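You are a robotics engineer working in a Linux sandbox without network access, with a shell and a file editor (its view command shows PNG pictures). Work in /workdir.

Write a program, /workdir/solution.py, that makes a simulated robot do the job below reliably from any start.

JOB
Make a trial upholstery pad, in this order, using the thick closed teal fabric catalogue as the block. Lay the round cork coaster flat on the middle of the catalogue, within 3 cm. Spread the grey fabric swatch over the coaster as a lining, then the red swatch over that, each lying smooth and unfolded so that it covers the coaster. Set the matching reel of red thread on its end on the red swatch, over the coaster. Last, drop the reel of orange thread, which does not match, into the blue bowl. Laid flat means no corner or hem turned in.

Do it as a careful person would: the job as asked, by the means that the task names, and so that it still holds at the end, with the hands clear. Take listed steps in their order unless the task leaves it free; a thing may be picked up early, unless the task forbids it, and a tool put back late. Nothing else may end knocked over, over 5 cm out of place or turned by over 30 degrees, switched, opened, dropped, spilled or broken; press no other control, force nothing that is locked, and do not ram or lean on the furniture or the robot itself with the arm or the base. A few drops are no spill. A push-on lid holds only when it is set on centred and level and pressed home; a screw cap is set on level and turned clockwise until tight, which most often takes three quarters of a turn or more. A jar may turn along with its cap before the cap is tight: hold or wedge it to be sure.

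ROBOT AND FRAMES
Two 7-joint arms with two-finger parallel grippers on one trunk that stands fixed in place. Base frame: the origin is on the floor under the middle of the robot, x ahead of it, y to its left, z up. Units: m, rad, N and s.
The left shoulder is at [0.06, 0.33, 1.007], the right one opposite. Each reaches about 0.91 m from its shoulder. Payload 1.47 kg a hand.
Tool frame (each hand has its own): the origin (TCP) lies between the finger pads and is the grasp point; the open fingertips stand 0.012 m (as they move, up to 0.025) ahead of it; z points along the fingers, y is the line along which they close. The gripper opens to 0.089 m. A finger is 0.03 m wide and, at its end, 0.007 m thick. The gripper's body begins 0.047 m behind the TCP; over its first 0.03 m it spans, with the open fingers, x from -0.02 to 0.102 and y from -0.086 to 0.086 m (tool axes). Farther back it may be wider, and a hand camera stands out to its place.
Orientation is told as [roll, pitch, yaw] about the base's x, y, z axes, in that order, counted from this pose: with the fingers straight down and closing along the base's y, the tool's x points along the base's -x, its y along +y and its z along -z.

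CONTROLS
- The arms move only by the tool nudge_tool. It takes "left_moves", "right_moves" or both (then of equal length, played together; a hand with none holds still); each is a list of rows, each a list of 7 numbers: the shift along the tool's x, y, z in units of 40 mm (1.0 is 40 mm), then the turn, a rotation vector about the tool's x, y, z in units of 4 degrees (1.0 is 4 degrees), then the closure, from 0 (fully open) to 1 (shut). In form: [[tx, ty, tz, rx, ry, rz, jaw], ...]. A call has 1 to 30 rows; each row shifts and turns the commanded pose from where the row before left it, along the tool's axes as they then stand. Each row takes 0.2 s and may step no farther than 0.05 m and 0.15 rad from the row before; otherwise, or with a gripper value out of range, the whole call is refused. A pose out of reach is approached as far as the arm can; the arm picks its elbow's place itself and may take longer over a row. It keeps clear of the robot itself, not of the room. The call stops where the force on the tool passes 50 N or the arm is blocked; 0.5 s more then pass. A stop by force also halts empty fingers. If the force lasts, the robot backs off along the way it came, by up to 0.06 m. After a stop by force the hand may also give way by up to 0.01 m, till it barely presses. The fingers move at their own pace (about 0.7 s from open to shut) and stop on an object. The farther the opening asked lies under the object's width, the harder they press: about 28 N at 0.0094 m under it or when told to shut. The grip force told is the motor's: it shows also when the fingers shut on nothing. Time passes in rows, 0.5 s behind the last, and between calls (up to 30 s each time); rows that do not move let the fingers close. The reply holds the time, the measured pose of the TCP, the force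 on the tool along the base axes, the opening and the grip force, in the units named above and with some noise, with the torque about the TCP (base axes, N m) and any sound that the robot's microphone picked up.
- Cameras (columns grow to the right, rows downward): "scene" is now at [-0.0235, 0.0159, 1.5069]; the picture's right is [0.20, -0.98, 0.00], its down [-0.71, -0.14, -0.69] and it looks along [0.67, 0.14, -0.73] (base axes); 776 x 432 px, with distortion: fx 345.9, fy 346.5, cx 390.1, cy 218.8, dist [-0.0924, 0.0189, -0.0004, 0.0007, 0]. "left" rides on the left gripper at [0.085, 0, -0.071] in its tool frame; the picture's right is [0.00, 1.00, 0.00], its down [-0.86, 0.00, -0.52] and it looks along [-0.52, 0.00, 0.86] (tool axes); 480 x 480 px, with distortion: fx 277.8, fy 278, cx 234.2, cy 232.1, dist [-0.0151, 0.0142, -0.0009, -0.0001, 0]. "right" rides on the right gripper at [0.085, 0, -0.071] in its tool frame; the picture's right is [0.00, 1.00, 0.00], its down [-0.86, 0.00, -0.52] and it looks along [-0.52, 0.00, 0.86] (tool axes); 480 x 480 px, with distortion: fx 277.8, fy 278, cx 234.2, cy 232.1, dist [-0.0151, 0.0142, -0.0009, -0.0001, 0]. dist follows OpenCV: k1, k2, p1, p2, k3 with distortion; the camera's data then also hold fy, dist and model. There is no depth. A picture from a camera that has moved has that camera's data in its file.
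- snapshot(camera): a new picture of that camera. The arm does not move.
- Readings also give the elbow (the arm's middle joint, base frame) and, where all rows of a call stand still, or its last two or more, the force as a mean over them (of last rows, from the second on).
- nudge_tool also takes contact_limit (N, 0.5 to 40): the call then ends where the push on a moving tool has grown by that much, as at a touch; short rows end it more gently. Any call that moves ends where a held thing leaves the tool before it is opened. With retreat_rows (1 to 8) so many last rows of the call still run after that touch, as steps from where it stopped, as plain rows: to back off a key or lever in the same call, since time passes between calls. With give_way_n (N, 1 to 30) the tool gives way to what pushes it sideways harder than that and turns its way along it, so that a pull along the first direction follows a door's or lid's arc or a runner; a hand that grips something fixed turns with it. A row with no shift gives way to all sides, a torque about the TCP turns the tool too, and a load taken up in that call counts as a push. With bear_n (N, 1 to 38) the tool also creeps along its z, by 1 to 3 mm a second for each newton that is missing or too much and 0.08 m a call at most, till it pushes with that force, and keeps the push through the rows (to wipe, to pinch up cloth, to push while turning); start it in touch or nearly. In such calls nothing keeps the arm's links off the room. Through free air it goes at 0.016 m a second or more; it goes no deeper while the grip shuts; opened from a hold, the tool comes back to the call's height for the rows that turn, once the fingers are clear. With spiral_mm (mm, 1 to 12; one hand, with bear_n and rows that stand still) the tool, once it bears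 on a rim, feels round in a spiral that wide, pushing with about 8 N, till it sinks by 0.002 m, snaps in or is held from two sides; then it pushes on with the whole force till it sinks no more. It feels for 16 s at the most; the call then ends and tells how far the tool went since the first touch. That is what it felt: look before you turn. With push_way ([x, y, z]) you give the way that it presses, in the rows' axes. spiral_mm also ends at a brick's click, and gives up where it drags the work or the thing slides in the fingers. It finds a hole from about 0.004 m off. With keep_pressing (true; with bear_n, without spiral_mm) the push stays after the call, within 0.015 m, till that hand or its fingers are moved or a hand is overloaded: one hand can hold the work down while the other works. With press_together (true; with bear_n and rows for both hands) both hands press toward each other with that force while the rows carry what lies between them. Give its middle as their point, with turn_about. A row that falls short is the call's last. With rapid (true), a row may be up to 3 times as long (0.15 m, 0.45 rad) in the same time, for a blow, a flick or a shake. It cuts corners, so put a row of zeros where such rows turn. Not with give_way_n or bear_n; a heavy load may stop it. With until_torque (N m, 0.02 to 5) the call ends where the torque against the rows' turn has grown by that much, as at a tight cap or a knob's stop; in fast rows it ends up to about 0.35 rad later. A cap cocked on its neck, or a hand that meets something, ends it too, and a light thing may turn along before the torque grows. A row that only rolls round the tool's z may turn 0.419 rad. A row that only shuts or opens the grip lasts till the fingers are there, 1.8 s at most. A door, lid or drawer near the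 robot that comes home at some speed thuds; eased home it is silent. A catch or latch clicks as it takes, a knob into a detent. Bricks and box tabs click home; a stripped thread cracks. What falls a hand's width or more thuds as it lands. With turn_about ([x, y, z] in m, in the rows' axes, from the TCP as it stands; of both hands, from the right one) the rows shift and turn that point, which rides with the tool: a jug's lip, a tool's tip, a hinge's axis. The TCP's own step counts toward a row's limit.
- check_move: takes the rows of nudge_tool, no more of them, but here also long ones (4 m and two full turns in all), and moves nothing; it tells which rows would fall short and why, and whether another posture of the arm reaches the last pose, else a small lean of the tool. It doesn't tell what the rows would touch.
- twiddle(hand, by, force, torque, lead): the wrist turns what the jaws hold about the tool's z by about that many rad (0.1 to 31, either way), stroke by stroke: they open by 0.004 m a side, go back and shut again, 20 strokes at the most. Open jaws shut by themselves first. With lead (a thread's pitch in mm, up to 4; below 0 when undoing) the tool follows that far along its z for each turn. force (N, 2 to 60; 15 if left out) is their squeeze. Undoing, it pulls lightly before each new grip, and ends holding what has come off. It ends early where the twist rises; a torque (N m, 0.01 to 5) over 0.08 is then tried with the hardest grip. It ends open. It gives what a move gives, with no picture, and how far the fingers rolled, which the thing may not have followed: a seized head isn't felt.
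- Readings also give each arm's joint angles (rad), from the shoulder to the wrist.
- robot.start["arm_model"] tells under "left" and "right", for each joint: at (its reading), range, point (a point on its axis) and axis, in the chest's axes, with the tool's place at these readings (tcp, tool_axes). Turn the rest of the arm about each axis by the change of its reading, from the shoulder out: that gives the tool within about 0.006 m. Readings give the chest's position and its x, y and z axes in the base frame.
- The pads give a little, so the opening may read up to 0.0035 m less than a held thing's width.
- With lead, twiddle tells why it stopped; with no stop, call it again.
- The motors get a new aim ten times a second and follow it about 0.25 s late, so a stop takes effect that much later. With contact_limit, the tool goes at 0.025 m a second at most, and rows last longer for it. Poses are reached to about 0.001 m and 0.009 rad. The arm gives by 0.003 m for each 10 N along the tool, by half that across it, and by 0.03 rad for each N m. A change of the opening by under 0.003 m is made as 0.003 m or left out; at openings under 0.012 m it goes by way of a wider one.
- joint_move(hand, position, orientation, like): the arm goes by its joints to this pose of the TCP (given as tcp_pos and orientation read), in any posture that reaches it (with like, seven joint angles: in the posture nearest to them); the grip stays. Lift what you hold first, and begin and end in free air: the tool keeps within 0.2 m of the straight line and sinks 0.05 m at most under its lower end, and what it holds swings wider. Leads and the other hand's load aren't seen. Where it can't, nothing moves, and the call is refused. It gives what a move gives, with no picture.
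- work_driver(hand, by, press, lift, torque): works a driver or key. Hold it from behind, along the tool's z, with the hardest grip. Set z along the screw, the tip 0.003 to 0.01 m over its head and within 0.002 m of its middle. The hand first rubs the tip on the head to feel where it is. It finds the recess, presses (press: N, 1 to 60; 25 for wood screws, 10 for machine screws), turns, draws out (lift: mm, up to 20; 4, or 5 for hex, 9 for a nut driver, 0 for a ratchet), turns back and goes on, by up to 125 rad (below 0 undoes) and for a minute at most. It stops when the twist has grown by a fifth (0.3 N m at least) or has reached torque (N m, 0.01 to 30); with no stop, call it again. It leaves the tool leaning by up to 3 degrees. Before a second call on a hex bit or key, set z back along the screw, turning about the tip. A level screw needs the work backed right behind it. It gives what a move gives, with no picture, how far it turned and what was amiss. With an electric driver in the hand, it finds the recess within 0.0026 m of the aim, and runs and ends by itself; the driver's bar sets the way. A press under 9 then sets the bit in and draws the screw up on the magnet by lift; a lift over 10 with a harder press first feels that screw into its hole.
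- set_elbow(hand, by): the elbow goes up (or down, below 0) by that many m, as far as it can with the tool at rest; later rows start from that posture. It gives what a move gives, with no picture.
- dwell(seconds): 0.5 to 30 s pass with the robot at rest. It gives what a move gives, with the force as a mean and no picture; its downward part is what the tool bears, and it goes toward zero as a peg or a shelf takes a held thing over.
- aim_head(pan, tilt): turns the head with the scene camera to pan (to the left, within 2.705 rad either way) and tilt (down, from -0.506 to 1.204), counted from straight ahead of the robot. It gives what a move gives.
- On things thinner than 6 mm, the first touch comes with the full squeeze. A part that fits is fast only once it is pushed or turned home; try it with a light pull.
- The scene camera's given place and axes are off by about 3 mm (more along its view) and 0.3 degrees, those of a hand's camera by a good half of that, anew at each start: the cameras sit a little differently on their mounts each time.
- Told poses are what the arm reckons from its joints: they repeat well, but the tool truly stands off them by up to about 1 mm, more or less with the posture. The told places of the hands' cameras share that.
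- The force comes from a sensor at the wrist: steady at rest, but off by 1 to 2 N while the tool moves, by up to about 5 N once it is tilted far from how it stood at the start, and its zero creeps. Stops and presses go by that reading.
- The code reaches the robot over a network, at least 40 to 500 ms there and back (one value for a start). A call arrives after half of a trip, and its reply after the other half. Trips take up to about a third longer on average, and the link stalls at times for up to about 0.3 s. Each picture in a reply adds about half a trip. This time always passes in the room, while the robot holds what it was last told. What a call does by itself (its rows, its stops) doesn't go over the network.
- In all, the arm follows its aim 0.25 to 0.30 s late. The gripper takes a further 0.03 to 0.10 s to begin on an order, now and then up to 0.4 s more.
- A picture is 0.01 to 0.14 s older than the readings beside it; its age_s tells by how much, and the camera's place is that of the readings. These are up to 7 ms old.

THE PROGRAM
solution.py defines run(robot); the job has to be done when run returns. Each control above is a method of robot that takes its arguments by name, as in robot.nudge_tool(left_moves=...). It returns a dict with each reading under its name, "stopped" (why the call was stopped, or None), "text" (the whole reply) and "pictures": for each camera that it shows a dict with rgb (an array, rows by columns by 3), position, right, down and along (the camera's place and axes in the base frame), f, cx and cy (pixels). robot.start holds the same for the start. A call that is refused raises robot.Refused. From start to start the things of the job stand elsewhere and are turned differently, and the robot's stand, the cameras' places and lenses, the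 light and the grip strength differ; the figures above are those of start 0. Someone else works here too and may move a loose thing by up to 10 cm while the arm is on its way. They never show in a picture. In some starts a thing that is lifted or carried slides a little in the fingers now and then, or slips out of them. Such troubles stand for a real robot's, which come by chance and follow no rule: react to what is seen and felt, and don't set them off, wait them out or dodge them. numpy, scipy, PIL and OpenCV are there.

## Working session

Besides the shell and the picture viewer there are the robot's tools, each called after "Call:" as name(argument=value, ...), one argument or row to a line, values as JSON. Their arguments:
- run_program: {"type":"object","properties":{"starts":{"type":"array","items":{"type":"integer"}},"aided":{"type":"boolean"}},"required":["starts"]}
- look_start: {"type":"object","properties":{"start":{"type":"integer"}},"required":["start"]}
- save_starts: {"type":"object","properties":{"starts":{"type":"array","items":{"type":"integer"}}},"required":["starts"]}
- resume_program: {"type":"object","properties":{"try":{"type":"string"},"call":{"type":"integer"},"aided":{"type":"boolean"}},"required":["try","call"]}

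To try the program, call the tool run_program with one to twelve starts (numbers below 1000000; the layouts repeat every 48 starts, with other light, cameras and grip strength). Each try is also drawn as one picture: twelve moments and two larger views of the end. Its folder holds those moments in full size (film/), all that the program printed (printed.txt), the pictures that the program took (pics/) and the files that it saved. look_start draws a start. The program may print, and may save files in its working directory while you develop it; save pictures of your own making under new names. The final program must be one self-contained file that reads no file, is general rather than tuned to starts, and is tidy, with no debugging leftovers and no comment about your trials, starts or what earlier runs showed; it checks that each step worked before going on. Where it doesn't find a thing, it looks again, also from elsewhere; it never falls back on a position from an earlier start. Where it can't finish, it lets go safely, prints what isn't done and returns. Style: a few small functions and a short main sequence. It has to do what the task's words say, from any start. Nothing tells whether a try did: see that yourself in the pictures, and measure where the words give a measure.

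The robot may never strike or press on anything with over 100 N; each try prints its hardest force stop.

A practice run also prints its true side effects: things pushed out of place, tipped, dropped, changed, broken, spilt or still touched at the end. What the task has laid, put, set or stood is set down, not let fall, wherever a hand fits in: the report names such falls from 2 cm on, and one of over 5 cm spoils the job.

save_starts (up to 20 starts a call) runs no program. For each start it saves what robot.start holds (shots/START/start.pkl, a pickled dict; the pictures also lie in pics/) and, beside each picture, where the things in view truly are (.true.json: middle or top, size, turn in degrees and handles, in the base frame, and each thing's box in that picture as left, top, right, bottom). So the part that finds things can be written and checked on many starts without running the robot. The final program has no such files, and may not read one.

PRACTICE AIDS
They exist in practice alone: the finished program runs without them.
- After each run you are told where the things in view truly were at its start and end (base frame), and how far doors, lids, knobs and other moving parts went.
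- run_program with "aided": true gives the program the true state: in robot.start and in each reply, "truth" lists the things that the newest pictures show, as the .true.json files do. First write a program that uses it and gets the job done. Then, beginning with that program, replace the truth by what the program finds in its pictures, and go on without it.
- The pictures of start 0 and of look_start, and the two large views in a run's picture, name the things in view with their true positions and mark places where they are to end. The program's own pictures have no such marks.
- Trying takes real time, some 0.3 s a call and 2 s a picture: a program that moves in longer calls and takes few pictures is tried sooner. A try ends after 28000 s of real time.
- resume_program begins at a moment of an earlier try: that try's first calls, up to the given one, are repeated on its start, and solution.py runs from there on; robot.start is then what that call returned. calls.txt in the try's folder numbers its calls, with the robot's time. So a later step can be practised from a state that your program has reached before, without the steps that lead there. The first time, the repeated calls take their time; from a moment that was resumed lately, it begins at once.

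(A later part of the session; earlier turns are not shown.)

```bash
cd /workdir; wc -l src/*.py; cat /tmp/src_v11/f_cloth.py
```

```text
   79 src/a_base.py
  158 src/b_arm.py
  168 src/c_see.py
  170 src/d_bench.py
  144 src/e_coaster.py
  222 src/f_cloth.py
  195 src/g_reels.py
   34 src/h_main.py
 1170 total


# ---------------------------------------------------------------- the swatches

PINCH_OPENING = 0.027
PINCH_OFFSET = 0.04                 # from the swatch's middle towards one hem
PINCH_LEAN = rad(35)
PINCH_FORCE = 8.0
SPRING_BACK = 0.006                 # the opening pleat pushes the swatch back by this much
# The fingertips' way when draping: along the pull from the goal's middle, and above it.
DRAPE = [(-0.1, 0.15), (-0.1, 0.115), (-0.08, 0.09), (-0.04, 0.075), (-0.0125, 0.065),
         (0.014, 0.047), (0.03, 0.023), (0.037, 0.006)]

# A hand at the hem that lies along way from the middle, leaning to one side of that way.
Pinch = namedtuple("Pinch", "arm side middle way")


def pinch_pose(pinch, along=PINCH_OFFSET, above=0.0):
    axes = aim(pinch.way - pinch.side * np.pi / 2, PINCH_LEAN)
    return tips_at(pinch.middle + along * heading(pinch.way) + above * UP, axes, 0.0)


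def find_hem(view, thing, near, way):
    """Where a swatch's middle would be, told only by the hem that lies along way from it."""
    half = thing.patches[0]._replace(outline=lambda x, y: np.where(x > 0.015, SQUARE(x, y), np.inf))
    return view.find(thing._replace(patches=[half], least_score=0.5), near, 0.05, way)


def lies_open(view, thing, swatch):
    """Whether a swatch has its full width and reaches into all four corners of its square."""
    x, y = grid(0.1, 0.001)
    colour, _ = view.plan(view.layer(thing.patches[0].colour), swatch.at + 0.002 * UP, 0.1, 0.001)
    along = np.array([x * np.cos(way) + y * np.sin(way) for way in swatch.turn + QUARTERS])
    cloth = along[:, blur(colour * (along.max(axis=0) < SWATCH / 2), 2) > 0.45]
    return all((cloth[k] + cloth[k - 1] > SWATCH - 0.02).any() and np.ptp(cloth[k]) > SWATCH - 0.009 for k in range(4))


def ease_of_taking(bench, pinch):
    on_book = [CATALOGUE] if pinch.middle[2] > TABLE else []
    return bench.merit(pinch.arm, [pinch_pose(pinch), pinch_pose(pinch, 0.0, 0.15)], PINCH_OPENING, on_book)


def choose_pinches(bench, arms, thing, hems, goal):
    """How to take a swatch by one of its hems, and how to lay it square with the catalogue."""
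    def taking(pinch):
        spot = pinch.middle + PINCH_OFFSET * heading(pinch.way)
        on_an_edge = abs(bench.outside(CATALOGUE, spot)) < 0.025
        on_both = thing is GREY and bench.over(RED, spot, 0.02)
        creased = sum(gap(spot, crease) < 0.03 for crease in bench.creases)
        return ease_of_taking(bench, pinch) - on_an_edge - on_both - 0.12 * creased

    def laying(pinch):
        poses = [pinch_pose(pinch, *DRAPE[i]) for i in (1, -1)]
        free_hem = pinch.middle + np.array([0.12 * heading(pinch.way + rad(k)) for k in (150, 165, 180, 195, 210)])
        brushing = max(0.02 - bench.clearance(free_hem, [CATALOGUE]), 0)
        return bench.merit(pinch.arm, poses, PINCH_OPENING, [CATALOGUE]) - brushing

    plans = []
    for arm, side, hem in product(arms, (1, -1), hems):
        take = Pinch(arm, side, hem.at, hem.turn)
        lay = max((Pinch(arm, side, goal, way) for way in bench.seen[CATALOGUE.name].turn + QUARTERS), key=laying)
        plans.append((taking(take) + laying(lay) + 0.3 * hem.score, take, lay))
    return max(plans, key=lambda plan: plan[0])[1:]


def reach_for_hem(pinch):
    arm, clear = pinch.arm, TABLE + BOOK_H + 0.018 - pinch.middle[2]
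    arm.move((*pinch_pose(pinch, above=clear + 0.05), PINCH_OPENING), pinch_pose(pinch, above=clear))
    arm.press_evenly(clear + 0.012, PINCH_FORCE)


def peel_off(pinch):
    """Lift the pleat until the swatch hangs free."""
    pinch.arm.move(pinch_pose(pinch, -0.01, 0.15), step=0.02)


def pinch_up(pinch):
    arm = pinch.arm
    arm.bear_down(PINCH_FORCE, *[(arm.pos, arm.axes, 0.0)] * 4)
    if arm.width < 0.0014:
        raise Setback("too little cloth was pinched")
    peel_off(pinch)


def drape(pinch):
    """Land the free hem first, trail it until it is straight and lay the swatch over the pinch's middle."""
    pinch.arm.move(pinch_pose(pinch, *DRAPE[0]), step=0.02)
    pinch.arm.move(*[pinch_pose(pinch, *point) for point in DRAPE[1:]], step=0.01)


def drape_over_coaster(bench, thing, pinch):
    """Drape, and peel the swatch off again as long as it lies askew. Returns whether it lies well."""
    arm = pinch.arm
    arm.move(pinch_pose(pinch, *DRAPE[0]), step=0.02)
    correction = bench.glance(CATALOGUE, arm)
    goal = bench.ground(pinch.middle + correction) + SPRING_BACK * heading(pinch.way)
    for tolerance in 0.005, 0.006, 0.008, 0.011:
        pinch = pinch._replace(middle=pinch.middle + correction)
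        drape(pinch)
        lying = find_hem(arm.view(unseen=0.5), thing._replace(turns=30), goal, pinch.way + np.pi)
        if lying and lying.score > 0.53 and gap(lying.at, goal) < tolerance:
            return True
        peel_off(pinch)
        if not lying:
            break
        correction = goal - lying.at
    return False


def release_and_pat(arm):
    """Let the pleat go and press it flat."""
    place = arm.pos
    arm.move(*[(place, arm.axes, opening) for opening in (0.013, 0.02, 0.03, 0.04)])
    arm.shift(0.03 * UP, step=0.02)
    arm.grip(0)
    arm.move((place + 0.009 * UP, arm.axes))
    arm.touch_down(0.03, force=4.0)
    arm.move((arm.pos + 0.02 * UP, arm.axes), (arm.pos + 0.1 * UP, arm.axes, OPEN))


def four_hems(swatch):
    return [swatch._replace(turn=swatch.turn + quarter) for quarter in QUARTERS]


def true_hems(view, thing, swatch):
    """The hems of a swatch that is not flat, without the one opposite the clearest, which may be a fold."""
    hems = [find_hem(view, thing, hem.at, hem.turn) or hem._replace(score=0.0) for hem in four_hems(swatch)]
    clearest = np.argmax([hem.score for hem in hems])
    return [hems[clearest - k] for k in (0, 1, 3)]


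def layer_below(thing):
    """The step that comes before spreading this swatch, and what it lays."""
    return (lay_coaster, COASTER) if thing is GREY else (spread, GREY)


def choose_jutting_pinch(bench, arm, thing, swatch):
    """A pinch that has both fingertips on the swatch where it juts out over the layer below."""
    view, cell = bench.latest_view, 0.002
    x, y = grid(0.11, cell)
    points = swatch.at + np.dstack([x, y, 0 * x])
    cloth = blur(view.plan(view.layer(thing.patches[0].colour), swatch.at, 0.11, cell)[0], 1) > 0.5
    cloth &= bench.outside(thing, points) < 0
    beyond_book = bench.outside(CATALOGUE, points)
    room = np.min([cell * cv2.distanceTransform(np.uint8(cloth), cv2.DIST_L2, 3),
                   bench.outside(layer_below(thing)[1], points), np.maximum(-beyond_book, beyond_book - 0.025)], axis=0)
    plans = []
    for azimuth in AZIMUTHS:
        finger = np.round((PINCH_OPENING / 2 + 0.003) / cell * heading(azimuth + np.pi / 2)[:2]).astype(int)
        fit = np.min([np.roll(room, k * finger, (0, 1)) for k in (-1, 0, 1)], axis=0)
        spot = bench.ground(points.reshape(-1, 3)[fit.argmax()])
        way = bearing(spot - swatch.at)
        pinch = Pinch(arm, wrap(way - azimuth) / (np.pi / 2), spot - PINCH_OFFSET * heading(way), way)
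        plans.append((5 * min(fit.max(), 0.015) + ease_of_taking(bench, pinch), pinch))
    return max(plans, key=lambda plan: plan[0])[1]


def put_back(bench, thing, pinch):
    """Lay the held swatch in its old place, and see that the layer below has stayed."""
    pinch = pinch._replace(middle=bench.first_seen[thing.name].at)
    drape(pinch)
    release_and_pat(pinch.arm)
    bench.expect(thing, pinch.middle)
    bench.creases.append(pinch.middle + PINCH_OFFSET * heading(pinch.way))
    persist(bench, *layer_below(thing))


def spread(bench, thing):
    """Lay a swatch flat over the coaster. One that lies badly there goes back to its old place first."""
    bench.where(thing)
    arm = choose_pinches(bench, bench.arms, thing, four_hems(bench.seen[thing.name]), bench.where(COASTER))[0].arm
    goal = bench.pad(arm)
    handled = thing.name in bench.first_seen
    swatch = bench.locate(thing._replace(least_score=0.3) if handled else thing, arm)
    flat = lies_open(bench.latest_view, thing, swatch)
    centred = bench.over(thing, goal, 0.001 - COASTER_R)
    if flat and centred and bench.latest_view.share("cork", goal, COASTER_R) < 0.02:
        return True
    if bench.over(layer_below(thing)[1], swatch.at, SWATCH / 2):
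        take, lay = choose_jutting_pinch(bench, arm, thing, swatch), None
        reach_for_hem(take)
    else:
        level = flat and abs(bench.outside(CATALOGUE, swatch.at)) > 0.06
        hems = four_hems(swatch) if level else true_hems(bench.latest_view, thing, swatch)
        take, lay = choose_pinches(bench, [arm], thing, hems, goal)
        reach_for_hem(take)
        if level and bench.glance(thing, arm).any():
            raise Setback(f"the {thing.name} has been moved")
    pinch_up(take)
    if lay and drape_over_coaster(bench, thing, lay):
        release_and_pat(arm)
        bench.expect(thing, goal)
    else:
        put_back(bench, thing, take)
    return False
```

```bash
cd /workdir; cat src/a_base.py src/b_arm.py
```

```text
"""Make a trial upholstery pad: coaster, grey swatch, red swatch and red reel on the
catalogue, then the orange reel into the bowl."""
from collections import namedtuple
from contextlib import suppress
from itertools import product

import cv2
import numpy as np
from scipy.spatial.transform import Rotation

TABLE = 0.75                        # height of the table top
BOOK_H = 0.028
BOOK = (0.22, 0.173)
COASTER_R, COASTER_H = 0.05, 0.006
SWATCH = 0.13
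REEL_R, REEL_H = 0.014, 0.043
BOWL_R, BOWL_H = 0.065, 0.085

OPEN = 0.0888                       # widest opening of the jaws
CAMERA = np.array([0.085, 0.0, -0.071])
UP = np.array([0.0, 0.0, 1.0])
FINGERS_DOWN = np.diag([-1.0, 1.0, -1.0])
rad = np.radians
norm = np.linalg.norm
AZIMUTHS = rad(np.arange(-180, 180, 15))
QUARTERS = rad([0, 90, 180, 270])


class Setback(Exception):
    """A move went wrong; the step can be taken up again."""


class Trouble(Exception):
    """A step cannot be finished."""


# ---------------------------------------------------------------- geometry

def heading(angle):
    return np.array([np.cos(angle), np.sin(angle), 0.0])


def bearing(vector):
    return np.arctan2(vector[1], vector[0])


def wrap(angle, period=2 * np.pi):
    return (angle + period / 2) % period - period / 2


def at_height(point, z):
    return np.array([point[0], point[1], z])


def gap(a, b):
    """Horizontal distance."""
    return norm(np.subtract(a, b)[..., :2], axis=-1)


def aim(azimuth, lean=0.0, spin=0.0):
    """Tool axes with the fingers leaning towards azimuth; without spin the camera is on that side."""
    return Rotation.from_euler("ZYZ", [azimuth, -lean, np.pi + spin]).as_matrix() @ FINGERS_DOWN


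def attitude(axes):
    """The azimuth and the lean of tool axes without spin."""
    return bearing(axes[:, 1]) + np.pi / 2, np.arctan2(axes[2, 0], -axes[2, 2])


def tip_ahead(width):
    """How far the fingertips stand ahead of the TCP at this opening."""
    return np.interp(width, [0, 0.02, 0.04, 0.06, 0.08, OPEN], [0.0244, 0.0254, 0.0243, 0.0214, 0.0158, 0.0124])


def tips_at(point, axes, width):
    """The pose that puts the lowest edge of the fingertips at point."""
    low_side = -0.015 if axes[2, 0] > 0.02 else 0.0
    return point - axes @ [low_side, 0, tip_ahead(width)], axes


# ---------------------------------------------------------------- the arms

class Arm:
    """One arm, moved by poses (position, axes[, opening]) in the base frame."""

    def __init__(self, robot, side):
        self.robot, self.side = robot, side
        self.sign = 1 if side == "left" else -1
        self.shoulder = np.array([0.06, 0.33 * self.sign, 1.007])
        self.wood = None
        self.read(robot.start)
        self.pos, self.axes, self.opening = self.true_pos, self.true_axes, self.width

    def read(self, reply):
        self.true_pos = np.array(reply[self.side + "_tcp_pos"])
        self.true_axes = Rotation.from_euler("xyz", reply[self.side + "_orientation"]).as_matrix() @ FINGERS_DOWN
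        self.width = reply[self.side + "_width"]
        self.torque = np.array(reply[self.side + "_ft_torque"])
        self.elbow_roll = reply[self.side + "_joint angles"][2]

    def outward(self, point):
        return bearing(point - self.shoulder)

    def twist(self, pos, axes):
        """How far the hand is turned away from pointing outward."""
        return wrap(attitude(axes)[0] - self.outward(pos))

    def sweep(self, start, end):
        """Poses from start to end that keep the jaws level and never turn the hand towards the shoulder."""
        first, last = [[*pos, self.twist(pos, axes), attitude(axes)[1]] for pos, axes in (start, end)]
        return [(row[:3], aim(self.outward(row[:3]) + row[3], row[4])) for row in np.linspace(first, last, 5)]

    def wrist(self, pos, axes):
        """Where the wrist is from the shoulder, and how much farther the arm could stretch."""
        wrist = pos - 0.247 * axes[:, 2] - self.shoulder
        along = wrist @ axes[:, 2]
        return wrist, 0.64 - np.hypot(along, norm(wrist - along * axes[:, 2]) - 0.076)

    def slack(self, pos, axes, *_):
        """How far (m) a pose lies inside the arm's comfortable range."""
        wrist, spare = self.wrist(pos, axes)
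        return min(spare, norm(wrist[:2]) - 0.22)

    def within_reach(self, pos, axes):
        """The position, drawn in towards the shoulder if the arm is too short for it."""
        wrist, spare = self.wrist(pos, axes)
        return pos + min(spare + 0.002, 0) * heading(bearing(wrist))

    def rows(self, poses, step):
        """The nudge rows that lead through the poses, each with the pose at its end."""
        pos, axes, opening = self.pos, self.axes, self.opening
        for goal, goal_axes, *rest in poses:
            goal = self.within_reach(goal, goal_axes)
            turn = Rotation.from_matrix(axes.T @ goal_axes).as_rotvec()
            count = int(max(norm(goal - pos) / step, norm(turn) / min(0.13, 5 * step))) + 1
            shift, widen = (goal - pos) / count, ((rest[0] if rest else opening) - opening) / count
            for _ in range(count):
                opening += widen
                row = [*(axes.T @ shift / 0.04), *np.degrees(turn / count / 4), np.clip(1 - opening / OPEN, 0, 1)]
                pos, axes = pos + shift, axes @ Rotation.from_rotvec(turn / count).as_matrix()
                yield [float(x) for x in row], (pos, axes, opening)

    def move(self, *poses, step=0.04, **options):
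        """Go straight through the poses, at step metres a row. Returns whether a contact_limit ended it."""
        plan = list(self.rows(poses, step))
        for first in range(0, len(plan), 30):
            rows, ends = zip(*plan[first:first + 30])
            reply = self.robot.nudge_tool(**{self.side + "_moves": list(rows)}, **options)
            self.read(reply)
            self.pos, self.axes, self.opening = ends[-1]
            if reply["stopped"] or norm(self.pos - self.true_pos) > 0.003:
                self.pos = self.true_pos
            if Rotation.from_matrix(self.axes.T @ self.true_axes).magnitude() > 0.02:
                self.axes = self.true_axes
            if reply["stopped"] and "contact_limit" in options and "left the tool" not in reply["text"]:
                return True
            if reply["stopped"]:
                raise Setback(reply["stopped"])
        return False

    def shift(self, vector, **options):
        return self.move((self.pos + vector, self.axes), **options)

    def grip(self, opening):
        return self.move((self.pos, self.axes, opening))

    def bear_down(self, force, *poses):
        """Build up a downward push, then keep it while going through the poses."""
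        self.move(*[(self.pos, self.axes)] * 6, *poses, step=0.008, bear_n=force, push_way=(-self.axes[2]).tolist())
        self.pos = self.true_pos

    def holds(self, thickness):
        """Whether the shut fingers have something of about this thickness between them."""
        return self.opening < thickness and 0.4 * thickness < self.width < 1.3 * thickness + 0.006

    def touch_down(self, depth, force=2.0):
        """Sink gently by depth at most. Returns whether something was touched."""
        return self.shift(-depth * UP, step=0.003, contact_limit=force)

    def press_evenly(self, depth, force):
        """Touch down and push, rolling the hand until both fingertips bear alike."""
        idle, way = self.torque, heading(attitude(self.axes)[0])
        if not self.touch_down(depth):
            raise Setback("the fingers found nothing to press on")
        for _ in range(5):
            self.bear_down(force)
            tipping = (self.torque - idle) @ way
            if abs(tipping) < 0.006 * force:
                break
            self.move((self.pos, Rotation.from_rotvec(0.1 * tipping * way).as_matrix() @ self.axes))

    def let_go(self):
        """Open a little, rise clear and open wide."""
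        self.move((self.pos, self.axes, self.width + 0.009), (self.pos, self.axes, self.width + 0.023))
        self.move((self.pos + 0.05 * UP, self.axes), (self.pos + 0.12 * UP, self.axes, OPEN), step=0.02)

    def swing(self, pos, axes):
        """Go by the joints, through free air, into the natural posture for a pose."""
        camera_side = wrap(bearing(axes[:, 0]) - self.outward(pos))
        like = [-self.sign * self.outward(pos), 0.2, 0.0, 2.0, 0.0, 1.0, self.sign * camera_side]
        angles = Rotation.from_matrix(axes @ FINGERS_DOWN).as_euler("xyz")
        self.read(self.robot.joint_move(hand=self.side, position=pos.tolist(), orientation=angles.tolist(),
                                        like=[float(x) for x in like]))
        arrived = norm(pos - self.true_pos) < 0.005
        self.pos, self.axes = (pos, axes) if arrived else (self.true_pos, self.true_axes)

    def view_pose(self, target, height):
        """A pose whose camera has the target in the part of its picture above the fingers."""
        azimuth = self.outward(target)
        lean = np.interp(gap(target, self.shoulder), [0.4, 0.85], rad([12, 40]))
        axes = aim(azimuth, lean)
        eye = target + height * (UP - heading(azimuth) * np.tan(lean - rad(14)))
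        return eye - axes @ CAMERA, axes

    def raised(self, azimuth):
        """A pose high above the table and near the shoulder."""
        return at_height(self.shoulder + 0.38 * heading(azimuth), 1.08), aim(azimuth, rad(10))

    def swing_round(self, azimuth):
        """Go to a raised pose, in arcs that are short enough for the joints to find a way."""
        start = self.outward(self.pos)
        for way in np.linspace(start, azimuth, int(abs(azimuth - start) / rad(100)) + 2)[1:]:
            self.swing(*self.raised(way))

    def rise(self):
        """Get up into free air, from where the arm can be swung."""
        if abs(self.axes[2, 1]) > 0.5:
            self.move((at_height(self.pos, max(self.pos[2], 0.98)), self.axes))
        elif self.pos[2] < 1.05 or gap(self.pos, self.shoulder) > 0.55:
            self.move(self.raised(self.outward(self.pos)))

    def picture(self):
        return self.robot.snapshot(camera=self.side)["pictures"][self.side]

    def view(self, unseen=0.0):
        return View(self.picture(), self.wood, self.width, unseen)
```

```bash
cd /workdir; cat src/c_see.py src/d_bench.py
```

```text
# ---------------------------------------------------------------- seeing

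# Log colour ratios (red/green, blue/green) relative to the table's wood, and their tolerances.
TINTS = {
    "wood": [(0.01, -0.03), (0.14, 0.09)],
    "cork": [(0.08, -0.10), (0.14, 0.13)],
    "teal": [(-0.50, 0.29), (0.19, 0.14)],
    "grey": [(-0.16, 0.29), (0.11, 0.10)],
    "white": [(-0.14, 0.23), (0.12, 0.11)],
    "red": [(0.64, -0.04), (0.24, 0.20)],
    "crimson": [(0.95, 0.07), (0.30, 0.25)],
    "thread": [(1.10, 0.10), (0.26, 0.25)],
    "orange": [(0.50, -0.58), (0.22, 0.25)],
    "warm": [(0.25, -0.30), (0.40, 0.35)],
    "blue": [(-0.40, 0.50), (0.20, 0.10)],
}

# A patch of one colour at some height; outline gives the signed distance from its border.
Patch = namedtuple("Patch", "colour height outline band")
Thing = namedtuple("Thing", "name size height patches turns least_score toppled", defaults=[None])
Sighting = namedtuple("Sighting", "at turn score")


def disc(radius):
    return lambda x, y: np.hypot(x, y) - radius


def rectangle(length, width):
    return lambda x, y: np.maximum(abs(x) - length / 2, abs(y) - width / 2)


def corner(x, y):
    """The near left corner of the table, whose left edge runs along x."""
    return np.where(np.hypot(x, y) < 0.2, np.maximum(-x, y), np.inf)


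SQUARE = rectangle(SWATCH, SWATCH)
WHITE_END = Patch("white", REEL_H, disc(REEL_R), 0.01)
HOLE = Patch("spot", REEL_H, disc(0.003), 0.008)
THREAD = rectangle(0.033, 0.025)
TABLE_CORNER = Thing("table corner", 0.4, 0, [Patch("wood", 0, corner, 0.02)], 80, 0.5)
CATALOGUE = Thing("catalogue", 0.22, BOOK_H, [Patch("teal", BOOK_H - 0.004, rectangle(*BOOK), 0.02)], 180, 0.45)
COASTER = Thing("coaster", 0.1, COASTER_H, [Patch("cork", COASTER_H, disc(COASTER_R), 0.025)], 0, 0.6)
GREY = Thing("grey swatch", SWATCH, 0.002, [Patch("grey", 0.002, SQUARE, 0.02)], 90, 0.7)
RED = Thing("red swatch", SWATCH, 0.002, [Patch("red", 0.002, SQUARE, 0.02)], 90, 0.45)
BOWL = Thing("bowl", 0.13, BOWL_H, [Patch("blue", BOWL_H, disc(BOWL_R), 0.03)], 0, 0.45)
RED_REEL = Thing("red reel", 0.03, REEL_H, [WHITE_END, Patch("crimson", 0.01, disc(REEL_R), 0.012)], 0, 0.2,
                 Thing("red reel", 0.05, 2 * REEL_R, [Patch("thread", REEL_R, THREAD, 0.012)], 180, 0.42))
ORANGE_REEL = Thing("orange reel", 0.03, REEL_H, [Patch("orange", 0.01, disc(REEL_R), 0.012)], 0, 0.35,
                    Thing("orange reel", 0.05, 2 * REEL_R, [Patch("orange", REEL_R, THREAD, 0.012)], 180, 0.6))
RED_END = Thing("red reel", 0.03, REEL_H, [WHITE_END, HOLE], 0, 0.5)
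ORANGE_END = Thing("orange reel", 0.01, REEL_H, [HOLE], 0, 0.65)


def blur(image, sigma):
    return cv2.GaussianBlur(image, (0, 0), sigma)


class View:
    """A picture in which things are found by laying their outlines over its colours.

    usual_wood is the table's colour as this camera renders it. What the picture does not show counts
    as fitting by the share unseen."""

    def __init__(self, picture, usual_wood, opening=None, unseen=0.0):
        self.camera, self.unseen = picture, unseen
        level = np.log(picture["rgb"].astype(np.float32) + 8)
        smooth = blur(level, 0.7)
        self.colour = np.dstack([smooth[..., ::2] - smooth[..., 1:2], smooth[..., 1]])
        relative = self.colour - self.wood_here(usual_wood)
        self.tint, self.light = relative[..., :2], relative[..., 2]
        self.tint[(np.sort(picture["rgb"])[..., :2] > (110, 248)).all(axis=2)] = TINTS["white"][0]
        self.grain = (level[..., 1] - blur(level[..., 1], 2)) * np.exp(np.minimum(self.light + 0.3, 0))
        self.clear = np.ones_like(self.light) if opening is None else self.past_fingers(opening)

    def past_fingers(self, opening):
        """The pixels of a hand's camera that the hand itself does not hide."""
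        row, column = np.indices(self.light.shape)
        aside = abs(column - self.camera["cx"])
        outer = 1300 * opening + np.interp(row, [250, 330, 380, 410], [28, 60, 125, 210])
        hidden = (row > 250) & (aside > 1080 * opening - 2) & (aside < outer) | (row > 420)
        return np.float32(~hidden)

    def commonest_colour(self, middle):
        """The table's colour around a place, whatever the camera's cast: the commonest of the yellower ones."""
        x, y = grid(0.25, 0.015)
        pixels = self.pixels(middle + np.dstack([x, y, 0 * x]))
        colour, clear = [cv2.remap(image, pixels, None, cv2.INTER_NEAREST) for image in (self.colour, self.clear)]
        samples = colour[clear > 0]
        samples = samples[samples[:, 1] <= np.percentile(samples[:, 1], 35)]
        alike = norm(samples[:, None, :2] - samples[:, :2], axis=2) < 0.06
        return np.median(samples[alike[alike.sum(axis=1).argmax()]], axis=0)

    def wood_here(self, usual):
        """The colour of the table in this light: that of the yellower pixels among those that are like it."""
        samples = self.colour.reshape(-1, 3)[::7]
        warm = samples[(abs(samples - usual) < [0.16, 0.18, 0.8]).all(axis=1)]
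        if len(warm) < 500:
            return usual
        return np.median(warm[abs(warm[:, 1] - np.percentile(warm[:, 1], 20)) < 0.08], axis=0)

    def layer(self, colour):
        """How well each pixel fits a colour, from 0 to 1."""
        if colour == "spot":
            return np.clip((cv2.morphologyEx(self.light, cv2.MORPH_BLACKHAT, np.ones((15, 15))) - 0.15) / 0.4, 0, 1)
        tint = blur(self.tint, 1.2) if colour == "cork" else self.tint
        middle, tolerance = TINTS[colour]
        fit = np.clip(2.5 - 1.5 * norm((tint - middle) / tolerance, axis=2), 0, 1)
        if colour == "cork":
            speckle = np.sqrt(abs(cv2.cornerMinEigenVal(self.grain, 5, ksize=1)))
            fit *= np.clip((speckle - 1.3 * np.percentile(speckle, 25) - 0.006) / 0.01, 0, 1)
        darkest = {"grey": -0.8, "white": -0.5}.get(colour, -2.5)
        return (fit * np.clip((self.light - darkest) / 0.2, 0, 1)).astype(np.float32)

    def pixels(self, points):
        cam = self.camera
        rays = (points - cam["position"]) @ np.array([cam["right"], cam["down"], cam["along"]]).T
        x, y = np.moveaxis(rays[..., :2] / np.maximum(rays[..., 2:], 1e-3), -1, 0)
        k1, k2, p1, p2, k3 = cam["dist"]
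        r2 = np.minimum(x * x + y * y, 3.0)
        k = 1 + r2 * (k1 + r2 * (k2 + r2 * k3))
        u = cam["f"] * (x * k + 2 * p1 * x * y + p2 * (r2 + 2 * x * x)) + cam["cx"]
        v = cam["fy"] * (y * k + p1 * (r2 + 2 * y * y) + 2 * p2 * x * y) + cam["cy"]
        return np.dstack([u, v]).clip(-9, 9999).astype(np.float32)

    def plan(self, layer, middle, reach, cell):
        """Seen from above, on the level through middle: where a colour is, and where it is not."""
        both = (np.dstack([layer, 1 - layer]) - self.unseen) * self.clear[..., None]
        x, y = grid(reach, cell)
        pixels = self.pixels(middle + np.dstack([x, y, 0 * x]))
        return cv2.split(cv2.remap(both, pixels, None, cv2.INTER_LINEAR) + self.unseen)

    def share(self, colour, middle, radius):
        """How much of a level disc shows a colour."""
        plan, _ = self.plan(self.layer(colour), middle, radius, 0.001)
        return plan[np.hypot(*grid(radius, 0.001)) < radius].mean()

    def match(self, thing, near, reach, turns, cell):
        """The best fit of a thing that stands on the level of near, within reach of it."""
        x, y = grid(reach, cell)
        scores = np.ones((len(turns), *x.shape)) * (np.hypot(x, y) <= reach)
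        for patch in thing.patches:
            size = 0.65 * thing.size + patch.band
            u, v = grid(size, cell)
            plans = self.plan(self.layer(patch.colour), near + patch.height * UP, x.max() + u.max(), cell)
            for score, turn in zip(scores, turns):
                distance = patch.outline(u * np.cos(turn) + v * np.sin(turn), v * np.cos(turn) - u * np.sin(turn))
                for plan, side in zip(plans, (-1, 1)):
                    band = np.clip(side * distance / cell + 0.5, 0, 1) * (abs(distance) < patch.band)
                    cover = cv2.matchTemplate(plan, (band / band.sum()).astype(np.float32), cv2.TM_CCORR)
                    score *= cover
        k, i, j = np.unravel_index(scores.argmax(), scores.shape)
        return Sighting(near + [x[i, j], y[i, j], 0], turns[k], scores[k, i, j])

    def find(self, thing, near, reach, facing=0.0):
        """A sighting of the thing within reach of near, or None."""
        turns = facing + rad(np.arange(-thing.turns / 2, thing.turns / 2 + 1, 5))
        rough = self.match(thing, near, reach, turns, 0.005 if thing.size > 0.1 else 0.002)
        turns = rough.turn + rad(np.arange(-4, 5) if thing.turns else [0])
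        fine = self.match(thing, rough.at, 0.01, turns, 0.00125)
        return fine if fine.score >= thing.least_score else None


def grid(reach, cell):
    steps = np.arange(-round(reach / cell), round(reach / cell) + 1) * cell
    return np.meshgrid(steps, steps, indexing="ij")


# ---------------------------------------------------------------- keeping track of the table

def outline_of_hand(opening):
    """Points on the fingers, their linkage, the camera and the wrist, in the tool's frame."""
    half = opening / 2
    parts = [((-0.015, 0.015), half + 0.007, tip_ahead(opening)), ((-0.015, 0.015), half + 0.015, -0.01),
             ((-0.02, 0.02), half + 0.05, -0.045), ((-0.02, 0.102), 0.03, -0.047),
             ((-0.06, -0.04), 0.04, -0.075), ((-0.06, 0.05), 0.04, -0.125), ((-0.13, 0.05), 0.05, -0.25)]
    return np.array([[x, y * k, z] for xs, y, z in parts for x in np.linspace(*xs, 5) for k in (-1, -0.5, 0.5, 1)])


class Bench:
    """The two arms at the table, and where each thing was last seen."""

    def __init__(self, robot):
        self.robot = robot
        self.arms = self.left, self.right = Arm(robot, "left"), Arm(robot, "right")
        self.ahead = robot.start["head pan, tilt"][0]
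        self.middle = at_height(0.7 * heading(self.ahead), TABLE)
        self.seen, self.first_seen = {}, {}
        self.latest_view = None
        self.parked = set()
        self.misses, self.snags, self.creases = [], [], []
        self.coaster_offset = np.zeros(3)

    def park(self, arm):
        if arm not in self.parked:
            arm.rise()
            arm.swing_round(self.ahead + arm.sign * rad(70))
            self.parked.add(arm)

    def bring(self, arm, target):
        """Have this arm alone over the table."""
        self.park(self.right if arm is self.left else self.left)
        if arm in self.parked or abs(arm.elbow_roll) > 0.6 or abs(arm.axes[2, 1]) > 0.5:
            if arm not in self.parked:
                arm.rise()
            arm.swing_round(arm.outward(target))
            self.parked.discard(arm)

    def nearest_arm(self, point):
        return min(self.arms, key=lambda arm: gap(point, arm.shoulder))

    def outside(self, thing, points):
        """How far points lie outside a thing's outline, seen from above."""
        at, turn, _ = self.seen[thing.name]
        along, across = (points - at) @ heading(turn), (points - at) @ heading(turn + np.pi / 2)
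        return thing.patches[0].outline(along, across)

    def over(self, thing, point, margin=0.0):
        return thing.name in self.seen and self.outside(thing, point) < margin

    def ground(self, point):
        """The place on the table or the catalogue that lies under a point."""
        return at_height(point, TABLE + BOOK_H * self.over(CATALOGUE, point))

    def footing(self, point):
        """The same, but on top of the finished pad where that is in the way."""
        return self.ground(point) + (COASTER_H + 0.002) * UP * self.over(COASTER, point, 0.012)

    def clearance(self, points, ignore=()):
        """The least distance of the points from the things that stand on the table."""
        things = [t for t in (CATALOGUE, BOWL, RED_REEL, ORANGE_REEL) if t.name in self.seen and t not in ignore]
        return min((np.maximum(self.outside(t, points), points[:, 2] - self.seen[t.name].at[2] - t.height).min()
                    for t in things), default=1.0)

    def merit(self, arm, poses, opening, ignore=()):
        """Zero for poses that are well in range, natural and clear of everything; less otherwise."""
        points = np.vstack([pos + outline_of_hand(opening) @ axes.T for pos, axes in poses])
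        twist = max(abs(arm.twist(*pose)) for pose in poses)
        slack = min(arm.slack(*pose) for pose in poses)
        return (min(slack - 0.03, 0) + 4 * min(slack, 0) + 3 * min(self.clearance(points, ignore) - 0.015, 0)
                - 0.005 * twist - 0.1 * max(twist - rad(100), 0))

    def note(self, view, thing, near, reach):
        """Find a thing in a view, on whatever it rests, and remember it."""
        reel = thing.name.endswith("reel")
        found = view.find(thing._replace(least_score=thing.least_score / 2), near, reach, self.ahead)
        if found:
            rest = self.footing(found.at) if reel else self.ground(found.at)
            found = view.find(thing, found.at if thing in (CATALOGUE, BOWL) else rest, 0.04, self.ahead)
        if found and 0.2 < gap(found.at, self.nearest_arm(found.at).shoulder) < (0.86 if reel else 0.95):
            self.seen[thing.name] = found
            return found
        return thing.toppled and self.note(view, thing.toppled, near, reach)

    def expect(self, thing, place):
        """Remember where to look for a thing that has been handled."""
        self.seen[thing.name] = Sighting(self.ground(place), self.ahead, 0.0)

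    def wood(self, picture, opening=None):
        """The table's colour in a wide picture of it."""
        return View(picture, np.zeros(3), opening).commonest_colour(self.middle)

    def view(self, arm, target, height):
        self.bring(arm, target)
        if arm.wood is None:
            arm.move(arm.view_pose(self.middle, 0.42))
            arm.wood = self.wood(arm.picture(), arm.width)
        arm.move(arm.view_pose(target, height))
        self.latest_view = arm.view()
        return self.latest_view

    def survey(self, things):
        """Look over the whole table with the head. Returns the things that were not found."""
        for arm in self.arms:
            self.park(arm)
        self.robot.aim_head(pan=self.ahead, tilt=0.85)
        picture = self.robot.snapshot(camera="scene")["pictures"]["scene"]
        view = View(picture, self.wood(picture))
        return [thing for thing in things if not self.note(view, thing, self.middle - 0.1 * heading(self.ahead), 0.7)]

    def scan(self, things):
        """Look for things with the hands' cameras, place by place. Returns those still missing."""
        for across, along in (0.3, 0.55), (0.2, 0.75), (0.0, 0.5), (-0.1, 0.75), (-0.3, 0.5), (-0.5, 0.6):
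            if things:
                spot = at_height(along * heading(self.ahead) + across * heading(self.ahead + np.pi / 2), TABLE)
                view = self.view(self.nearest_arm(spot), spot, 0.42)
                things = [thing for thing in things if not self.note(view, thing, spot, 0.4)]
        return things

    def search(self, thing):
        if self.survey([thing]) and self.scan([thing]):
            raise Trouble(f"the {thing.name} is not to be found within reach")

    def where(self, thing):
        if thing.name not in self.seen:
            self.search(thing)
        return self.seen[thing.name].at

    def locate(self, thing, arm):
        """A fresh sighting from right above the thing. If the head is misled twice, the hands' cameras search."""
        for attempt in range(6):
            last = self.where(thing)
            found = self.note(self.view(arm, last, 0.21 + thing.height + thing.size / 2), thing, last, 0.2)
            if found and gap(found.at, last) < 0.04:
                self.first_seen.setdefault(thing.name, found)
                return found
            if not found:
                del self.seen[thing.name]
                if attempt % 2:
                    self.scan([thing])
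        raise Trouble(f"the {thing.name} cannot be made out")

    def glance(self, thing, arm):
        """Look past the fingers from close by. Returns how far the thing has been moved since it was last seen."""
        last = self.seen[thing.name]
        half_hidden = thing._replace(turns=min(thing.turns, 60), least_score=min(thing.least_score, 0.5))
        found = arm.view(unseen=0.5).find(half_hidden, last.at, 0.13, last.turn)
        if not found or gap(found.at, last.at) < 0.015:
            return np.zeros(3)
        self.seen[thing.name] = found
        return found.at - last.at

    def pad(self, arm):
        """The middle of the coaster's top, once it lies on the catalogue."""
        self.expect(COASTER, self.locate(CATALOGUE, arm).at + self.coaster_offset)
        return self.where(COASTER) + COASTER_H * UP

    def free_hands(self, thing):
        """After a setback: set down whatever is still held, rise clear and note where the thing was left."""
        for arm in set(self.arms) - self.parked:
            self.expect(thing, arm.pos)
            with suppress(Setback):
                if arm.opening < 0.001 < arm.width:
                    arm.touch_down(arm.pos[2] - TABLE)
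            with suppress(Setback):
                arm.let_go()
```

```bash
cd /workdir; cat src/e_coaster.py src/g_reels.py src/h_main.py
```

```text
# ---------------------------------------------------------------- the coaster

PUSH_OPENING = 0.06
SCOOP_SLOPE = rad(38)


def find_table_corner(bench, arm):
    """The table's near left corner, from a wide look that a closer one bears out."""
    ahead, left = heading(bench.ahead), heading(bench.ahead + np.pi / 2)
    on_table = np.array([at_height(bench.locate(COASTER, arm).at, TABLE), bench.where(CATALOGUE)])
    for aside in (0.12, 0.25, 0.0, 0.4):
        spot = on_table[0] - 0.1 * ahead + aside * left
        wide = bench.view(arm, spot, 0.42).find(TABLE_CORNER, spot, 0.3, bench.ahead)
        if wide and ((on_table - wide.at) @ heading(wide.turn + np.pi / 2) < 0).all():
            inside = wide.at + 0.1 * heading(wide.turn) - 0.05 * heading(wide.turn + np.pi / 2)
            close = bench.view(arm, inside, 0.3).find(TABLE_CORNER, wide.at, 0.1, bench.ahead)
            if close and close.score > 0.65 and gap(close.at, wide.at) < 0.03:
                return close
    raise Trouble("the table's edge cannot be made out")


def push_poses(arm, start, end):
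    """Where the hand begins and ends to slide the coaster, cradled between the open fingertips."""
    way = heading(bearing(end - start))
    axes = aim(arm.outward(start) + wrap(bearing(way) - arm.outward(start), np.pi))
    behind = np.sqrt(COASTER_R ** 2 - PUSH_OPENING ** 2 / 4) + 0.015
    return [tips_at(place - behind * way, axes, PUSH_OPENING) for place in (start - 0.01 * way, end)]


def push_coaster(arm, start, end):
    """Feel for the surface behind the coaster, see that it still lies there, and slide it along by its rim."""
    (first, axes), (last, _) = push_poses(arm, start, end)
    way = heading(bearing(end - start))
    arm.move((first + 0.07 * UP, axes, PUSH_OPENING), (first + 0.04 * UP, axes))
    touched = arm.touch_down(0.044, force=3.0)
    level = arm.pos[2] + 0.001 if touched else first[2] + 0.0025
    if level > first[2] + 0.005:
        raise Setback("the fingers came down on something")
    arm.move(*[(at_height(first + ahead * way, level), axes) for ahead in (0.0, 0.01)], step=0.008)
    view = arm.view()
    by_fingertips = [start + COASTER_H * UP - 0.028 * way + aside * axes[:, 1] for aside in (-0.02, 0.02)]
    if min(view.share("cork", spot, 0.008) for spot in by_fingertips) < 0.5:
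        raise Setback("the coaster has been moved")
    arm.move((at_height(last, level), axes), step=0.008)
    arm.shift(-0.005 * way)
    arm.shift(0.1 * UP)


def drag_coaster(arm, start, way):
    """Draw the coaster some way along by fingertips on its top, where there is no room behind it."""
    pos, axes = tips_at(at_height(start - 0.01 * way, TABLE + BOOK_H + 0.015), aim(arm.outward(start)), 0.02)
    arm.move((pos + 0.04 * UP, axes, 0.02), (pos, axes))
    if arm.touch_down(BOOK_H + 0.012):
        arm.bear_down(7.0, (arm.pos + 0.075 * way, axes))
    arm.shift(0.1 * UP)


def slide_towards_edge(bench, arm, start, edge):
    """Push the coaster out over the left edge, or else get it clear of what is in the way. Returns its new place."""
    ahead, left = heading(edge.turn), heading(edge.turn + np.pi / 2)
    spots = [edge.at + along * ahead - 0.02 * left for along in np.arange(0.06, 0.2, 0.01)]

    def merit(end):
        squeeze = min(bench.clearance(np.linspace(start, end, 12)) - COASTER_R - 0.003, 0)
        return 10 * squeeze + bench.merit(arm, push_poses(arm, start, end), PUSH_OPENING) - 0.1 * gap(end, spots[2])

    end = max(spots, key=merit)
    if merit(end) > -0.04:
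        push_coaster(arm, start, end)
    else:
        end = max((start + 0.03 * heading(angle) for angle in AZIMUTHS),
                  key=lambda place: bench.clearance(place[None]) - 0.7 * gap(place, spots[2]))
        drag_coaster(arm, start, heading(bearing(end - start)))
    return end


def scoop_pose(centre, azimuth, tilt, opening, drop=0.0):
    """The pose in which the lower finger bears the rim of a coaster that is tilted about its far edge."""
    way = heading(azimuth)
    rim = centre + COASTER_R * way + 2 * COASTER_R * (np.sin(tilt) * UP - np.cos(tilt) * way) - drop * UP
    axes = aim(azimuth, np.pi / 2 - SCOOP_SLOPE, np.pi / 2)
    upper_side = axes[:, 1] * np.sign(axes[2, 1])
    return rim + upper_side * opening / 2 - axes[:, 2] * (tip_ahead(opening) - 0.02), axes, opening


def scoop_coaster(arm, centre, azimuth):
    """Get a finger under the overhanging rim, tilt the coaster up and shut on it."""
    under, axes, opening = scoop_pose(centre, azimuth, 0, 0.05, drop=0.006)
    outside = under - 0.045 * heading(azimuth)
    arm.swing(outside + 0.12 * UP, axes)
    arm.move((outside, axes, opening), step=0.02)
    arm.move((under, axes), step=0.005, contact_limit=4)
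    arm.move(*[scoop_pose(centre, azimuth, tilt, opening) for tilt in np.linspace(0, SCOOP_SLOPE, 5)], step=0.006)
    arm.move(*[scoop_pose(centre, azimuth, SCOOP_SLOPE, width) for width in np.linspace(opening, COASTER_H, 9)[1:]])
    arm.grip(0)
    return arm.holds(COASTER_H)


def set_coaster_down(arm, centre, azimuth):
    """Rest the far edge, open, lower the near rim on the lower finger and draw it out."""
    arm.move(scoop_pose(centre, azimuth, SCOOP_SLOPE, COASTER_H, drop=-0.001)[:2], step=0.004, contact_limit=2)
    arm.move(*[scoop_pose(centre, azimuth, SCOOP_SLOPE, width) for width in np.linspace(0.015, 0.055, 5)],
             *[scoop_pose(centre, azimuth, tilt, 0.055) for tilt in rad([30, 24, 18, 13])], step=0.006)
    arm.shift(-0.03 * heading(azimuth), step=0.004)


def carry_coaster(bench, arm, centre, edge):
    inward = edge.turn - np.pi / 2
    if scoop_coaster(arm, centre, inward + rad(10)):
        azimuth = inward + rad(35)
        goal = bench.ground(bench.where(CATALOGUE)) - 0.006 * heading(azimuth)
        lifted = arm.pos + (BOOK_H + 0.015) * UP + 0.04 * heading(inward)
        arm.move((lifted, arm.axes), scoop_pose(goal, azimuth, SCOOP_SLOPE, COASTER_H, drop=-0.015)[:2], step=0.015)
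        moved = bench.glance(CATALOGUE, arm)
        arm.shift(moved, step=0.015)
        set_coaster_down(arm, goal + moved, azimuth)
        bench.expect(COASTER, goal + moved)
    else:
        arm.move((arm.pos - 0.04 * heading(inward), arm.axes, 0.05), step=0.01)
    arm.shift(0.14 * UP)
    arm.grip(OPEN)


def lay_coaster(bench, coaster):
    """Slide the coaster out over the table's edge, where it can be gripped, and lay it on the catalogue."""
    arm = bench.left
    book = bench.locate(CATALOGUE, arm).at
    if TABLE_CORNER.name not in bench.seen:
        bench.seen[TABLE_CORNER.name] = find_table_corner(bench, arm)
    edge = bench.seen[TABLE_CORNER.name]
    place = bench.locate(coaster, arm).at
    if gap(place, book) < 0.015:
        bench.coaster_offset = at_height(place - book, 0)
        return True
    if (edge.at - place) @ heading(edge.turn + np.pi / 2) < 0.026:
        carry_coaster(bench, arm, place, edge)
    elif place[2] > TABLE:
        push_coaster(arm, place, bench.ground(book))
        bench.expect(coaster, book)
    else:
        bench.expect(coaster, slide_towards_edge(bench, arm, place, edge))
    return False


# ---------------------------------------------------------------- the reels

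REEL_OPENING = 0.048
REEL_GRIP = 0.036                   # height of the grasp point over a reel's foot

# A way to take a reel. span lies between the jaws; the reel is to be set down on foot, with top
# pointing up and the hand at one of the twists.
Grip = namedtuple("Grip", "point axes span opening foot top twists", defaults=[UP, AZIMUTHS])


def ease(bench, arm, reel, pos, axes, opening=REEL_OPENING):
    """The merit of a pose at a reel; the hand should keep away from the tall things in the swatches' row."""
    hand = pos + outline_of_hand(opening) @ axes.T
    beyond = ((hand - bench.first_seen[RED.name].at) @ heading(bench.ahead)).max() + 0.1
    return bench.merit(arm, [(pos, axes), (pos + 0.08 * UP, axes)], opening, [reel]) - 0.4 * max(beyond, 0)


def best_axes(bench, arm, reel, foot, lean, twists=AZIMUTHS):
    """The easiest way to have the hand at a standing reel, unlike those that kept snagging, and its merit."""
    options = [aim(arm.outward(foot) + twist, lean) for twist in twists]
    merits = [ease(bench, arm, reel, foot + REEL_GRIP * UP, axes)
              - 0.02 * sum(axes[:, 1] @ jaws > 0.98 for jaws in bench.snags[1:]) for axes in options]
    return options[np.argmax(merits)], max(merits)


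def choose_reel_grip(bench, reel, goal):
    """The arm and the hand's axes that suit both taking a standing reel and bringing it to the goal."""
    plans = []
    for arm, (rank, lean) in product(bench.arms, enumerate(rad([40, 30, 15]))):
        take, easy = best_axes(bench, arm, reel, bench.where(reel), lean)
        easy += best_axes(bench, arm, reel, goal, lean)[1]
        plans.append((easy - 0.01 * rank - 0.03 * gap(bench.where(reel), arm.shoulder), arm, take))
    return max(plans, key=lambda plan: plan[0])[1:]


def grasp(bench, arm, grip):
    """Come down over a reel and shut on it. Returns the grip as made."""
    arm.move((grip.point + 0.04 * UP, grip.axes, grip.opening))
    if arm.move((grip.point, grip.axes), step=0.005, contact_limit=3):
        arm.shift(0.003 * UP)
    if arm.pos[2] > grip.point[2] + 0.015:
        bench.snags.append(grip.axes[:, 1])
        raise Setback("the fingers came down on something")
    arm.grip(grip.span + 0.004)
    arm.grip(0)
    if not arm.holds(grip.span):
        raise Setback("the reel was missed")
    bench.misses, bench.snags = [], []
    return grip._replace(point=arm.pos)


def take_standing_reel(bench, arm, foot, axes):
    """Once the fingertips have come down on something, they reach less far past the reel."""
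    short = 0.011 * bool(bench.snags) * heading(attitude(axes)[0])
    return grasp(bench, arm, Grip(foot + REEL_GRIP * UP - short, axes, 2 * REEL_R, REEL_OPENING, foot))


def upper_end(bench, arm, reel, lying):
    """Look at the near or the far end of a toppled reel. Returns the direction of the end that has the hole."""
    azimuth = arm.outward(lying.at) + wrap(lying.turn - arm.outward(lying.at), np.pi)
    looks = []
    for end, lean in (-heading(azimuth), rad(35)), (heading(azimuth), rad(20)):
        axes = aim(azimuth, lean)
        looks.append((end, lying.at + 0.14 * end + 0.22 * UP - axes @ CAMERA, axes))
    end, *pose = max(looks, key=lambda look: ease(bench, arm, reel, *look[1:]))
    arm.move(*arm.sweep((arm.pos + 0.03 * UP, arm.axes), pose))
    view = arm.view()
    hole, _ = view.plan(view.layer("spot"), lying.at + REEL_R * UP + REEL_H / 2 * end, 0.004, 0.001)
    return end if hole.max() > 0.5 else -end


def lying_grips(lying, top):
    """Ways to take a toppled reel that is to be stood up with top upward, if that is given.

    From far aslant, a quarter turn of the hand does that. From above, by its ends or by one flange,
    the hand needs less room, but the reel stays lying; it is then laid across the arm's way."""
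    def pose(way, lean, ahead):
        return lying.at + 0.027 * UP + ahead * heading(way), aim(way, rad(lean))

    from_above = [(0, 0.009), (0, -0.009), (25, 0.003), (25, -0.014), (50, -0.004)]
    for quarter, (lean, ahead) in product(range(4), from_above):
        span, twists = (REEL_H, [0.0]) if quarter % 2 else (2 * REEL_R, rad([-80, 80]))
        yield Grip(*pose(lying.turn + QUARTERS[quarter], lean, ahead), span, span + 0.014, lying.at, UP,
                   AZIMUTHS if top is None else twists)
    if top is not None:
        for aslant in pose(bearing(-top), 55, -0.012), pose(bearing(top), -30, 0.01):
            yield Grip(*aslant, 2 * REEL_R, 2 * REEL_R + 0.014, lying.at + REEL_R * UP - REEL_H / 2 * top, top)


def take_toppled_reel(bench, arm, reel, lying):
    """Use the grip that has the most room, best one that stands the reel up, but a different one after a miss."""
    def kind(grip):
        return grip.span, grip.top[2], *np.sign(grip.axes[:, 2].round(1))

    def merit(grip):
        detour = grip.top[2] * (0.12 if bench.over(COASTER, lying.at, -0.03) else 0.035)
        missed = 0.04 * bench.misses.count(kind(grip))
        return ease(bench, arm, reel, grip.point, grip.axes, grip.opening) - detour - missed

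    grip = max(lying_grips(lying, upper_end(bench, arm, reel, lying) if reel is RED_REEL else None), key=merit)
    bench.misses.append(kind(grip))
    arm.move(*arm.sweep((arm.pos + 0.02 * UP, arm.axes), (grip.point + 0.11 * UP, grip.axes)))
    return grasp(bench, arm, grip)


def take_upturned_reel(bench, arm, reel, foot):
    """Take a reel that stands on its plain end; the red one so that a quarter turn lays it on its side."""
    axes, _ = best_axes(bench, arm, reel, foot, rad(55))
    back = -heading(attitude(axes)[0])
    grip = Grip(foot + REEL_GRIP * UP + 0.012 * back, axes, 2 * REEL_R, REEL_OPENING + 0.01, foot)
    if reel is RED_REEL:
        grip = grip._replace(foot=foot + REEL_H / 2 * UP - REEL_R * back, top=back)
    bench.bring(arm, foot)
    arm.move(*arm.sweep((arm.pos, arm.axes), (grip.point + 0.14 * UP, axes)))
    return grasp(bench, arm, grip)


def take_reel(bench, arm, reel, end, axes):
    """Grip a reel, aiming by the end with the hole. Returns the grip, or None if it is not where it was."""
    foot = bench.footing(bench.where(reel))
    bench.bring(arm, foot)
    hover = foot + (REEL_GRIP + 0.06) * UP - 0.04 * axes[:, 2]
    arm.move((at_height(hover, 0.95) - 0.03 * axes[:, 2], axes, REEL_OPENING), (hover, axes))
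    view = arm.view()
    del bench.seen[reel.name]
    lying = bench.note(view, reel.toppled, foot, 0.1)
    standing = view.find(end, foot, 0.035) or lying and view.find(end, lying.at, 0.02)
    if lying and not (standing and standing.score > lying.score):
        return take_toppled_reel(bench, arm, reel, lying)
    if standing:
        bench.seen[reel.name] = standing
    if standing and gap(standing.at, foot) < 0.045:
        return take_standing_reel(bench, arm, standing.at, axes)
    if gap(bench.where(reel), foot) < 0.012:
        return take_upturned_reel(bench, arm, reel, bench.where(reel))
    return None


def carry_reel(bench, arm, reel, goal, grip):
    """Bring the reel's foot to just above the goal, over the things on the way."""
    foot, top = grip.axes.T @ (grip.foot - grip.point), grip.axes.T @ grip.top
    for twists in grip.twists, AZIMUTHS:
        axes, _ = best_axes(bench, arm, reel, goal, np.arctan2(top[0], -top[2]), twists)
        end = goal - axes @ foot
        if arm.slack(end, axes) > 0:
            break
    outline = np.vstack([outline_of_hand(arm.width), foot])
    for height in max(end[2], arm.pos[2]) + np.arange(0.018, 0.15, 0.02):
        way = arm.sweep((at_height(arm.pos, height), arm.axes), (at_height(end, height), axes))
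        points = [pos + outline @ turned.T for _, (pos, turned, _) in arm.rows(way, 0.04) if pos[2] > height - 1e-6]
        if bench.clearance(np.vstack(points), [reel]) > 0.015:
            break
    arm.move(*way, (end + 0.018 * UP, axes), step=0.015)


def stand_reel(bench, reel):
    """Stand the red reel on the pad."""
    arm, axes = choose_reel_grip(bench, reel, bench.footing(bench.where(COASTER)))
    goal = bench.footing(bench.pad(arm))
    standing = bench.latest_view.find(RED_END, goal, 0.02)
    if standing:
        bench.seen[reel.name] = standing
        return True
    grip = take_reel(bench, arm, reel, RED_END, axes)
    if grip:
        carry_reel(bench, arm, reel, goal, grip)
        moved = bench.glance(CATALOGUE, arm)
        arm.shift(moved, step=0.015)
        arm.touch_down(0.035)
        bench.expect(reel, goal + moved)
        arm.let_go()
    return False


def in_bowl(view, bowl):
    """Whether something of the warm colours of the orange reel shows through the bowl's mouth."""
    return view.share("warm", bowl + BOWL_H * UP, BOWL_R - 0.012) > 0.022


def drop_reel(bench, reel):
    """Lower the orange reel into the bowl's mouth and let it go."""
    arm, axes = choose_reel_grip(bench, reel, bench.where(BOWL) + BOWL_H * UP)
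    bowl = bench.locate(BOWL, arm).at
    if in_bowl(bench.latest_view, bowl):
        return True
    grip = take_reel(bench, arm, reel, ORANGE_END, axes)
    if grip:
        carry_reel(bench, arm, reel, bowl + BOWL_H * UP, grip)
        arm.shift(bench.glance(BOWL, arm), step=0.015)
        arm.touch_down(arm.pos[2] - (TABLE + BOWL_H - 0.055 + arm.width + 0.035 * arm.axes[2, 0]))
        bench.expect(reel, arm.pos)
        arm.let_go()
    return False


# ---------------------------------------------------------------- the job

# Each step looks first and returns True if it sees its work done; else it does one round of work.
STEPS = [("lay the coaster on the catalogue", lay_coaster, COASTER),
         ("spread the grey swatch", spread, GREY),
         ("spread the red swatch", spread, RED),
         ("stand the red reel on the pad", stand_reel, RED_REEL),
         ("drop the orange reel into the bowl", drop_reel, ORANGE_REEL)]


def persist(bench, step, thing):
    for _ in range(16):
        try:
            if step(bench, thing):
                return
        except (Setback, bench.robot.Refused):
            bench.free_hands(thing)
    raise Trouble(f"the {thing.name} does not come to its place")


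def run(robot):
    bench, to_do = Bench(robot), list(STEPS)
    try:
        bench.scan(bench.survey([CATALOGUE, COASTER, GREY, RED, RED_REEL, ORANGE_REEL, BOWL]))
        while to_do:
            persist(bench, *to_do[0][1:])
            del to_do[0]
    except (Trouble, Setback, robot.Refused) as trouble:
        print(f"Stopped: {trouble}. Not done: {'; '.join(name for name, *_ in to_do)}.")
    for arm in bench.arms:
        with suppress(Setback, robot.Refused):
            bench.park(arm)
```

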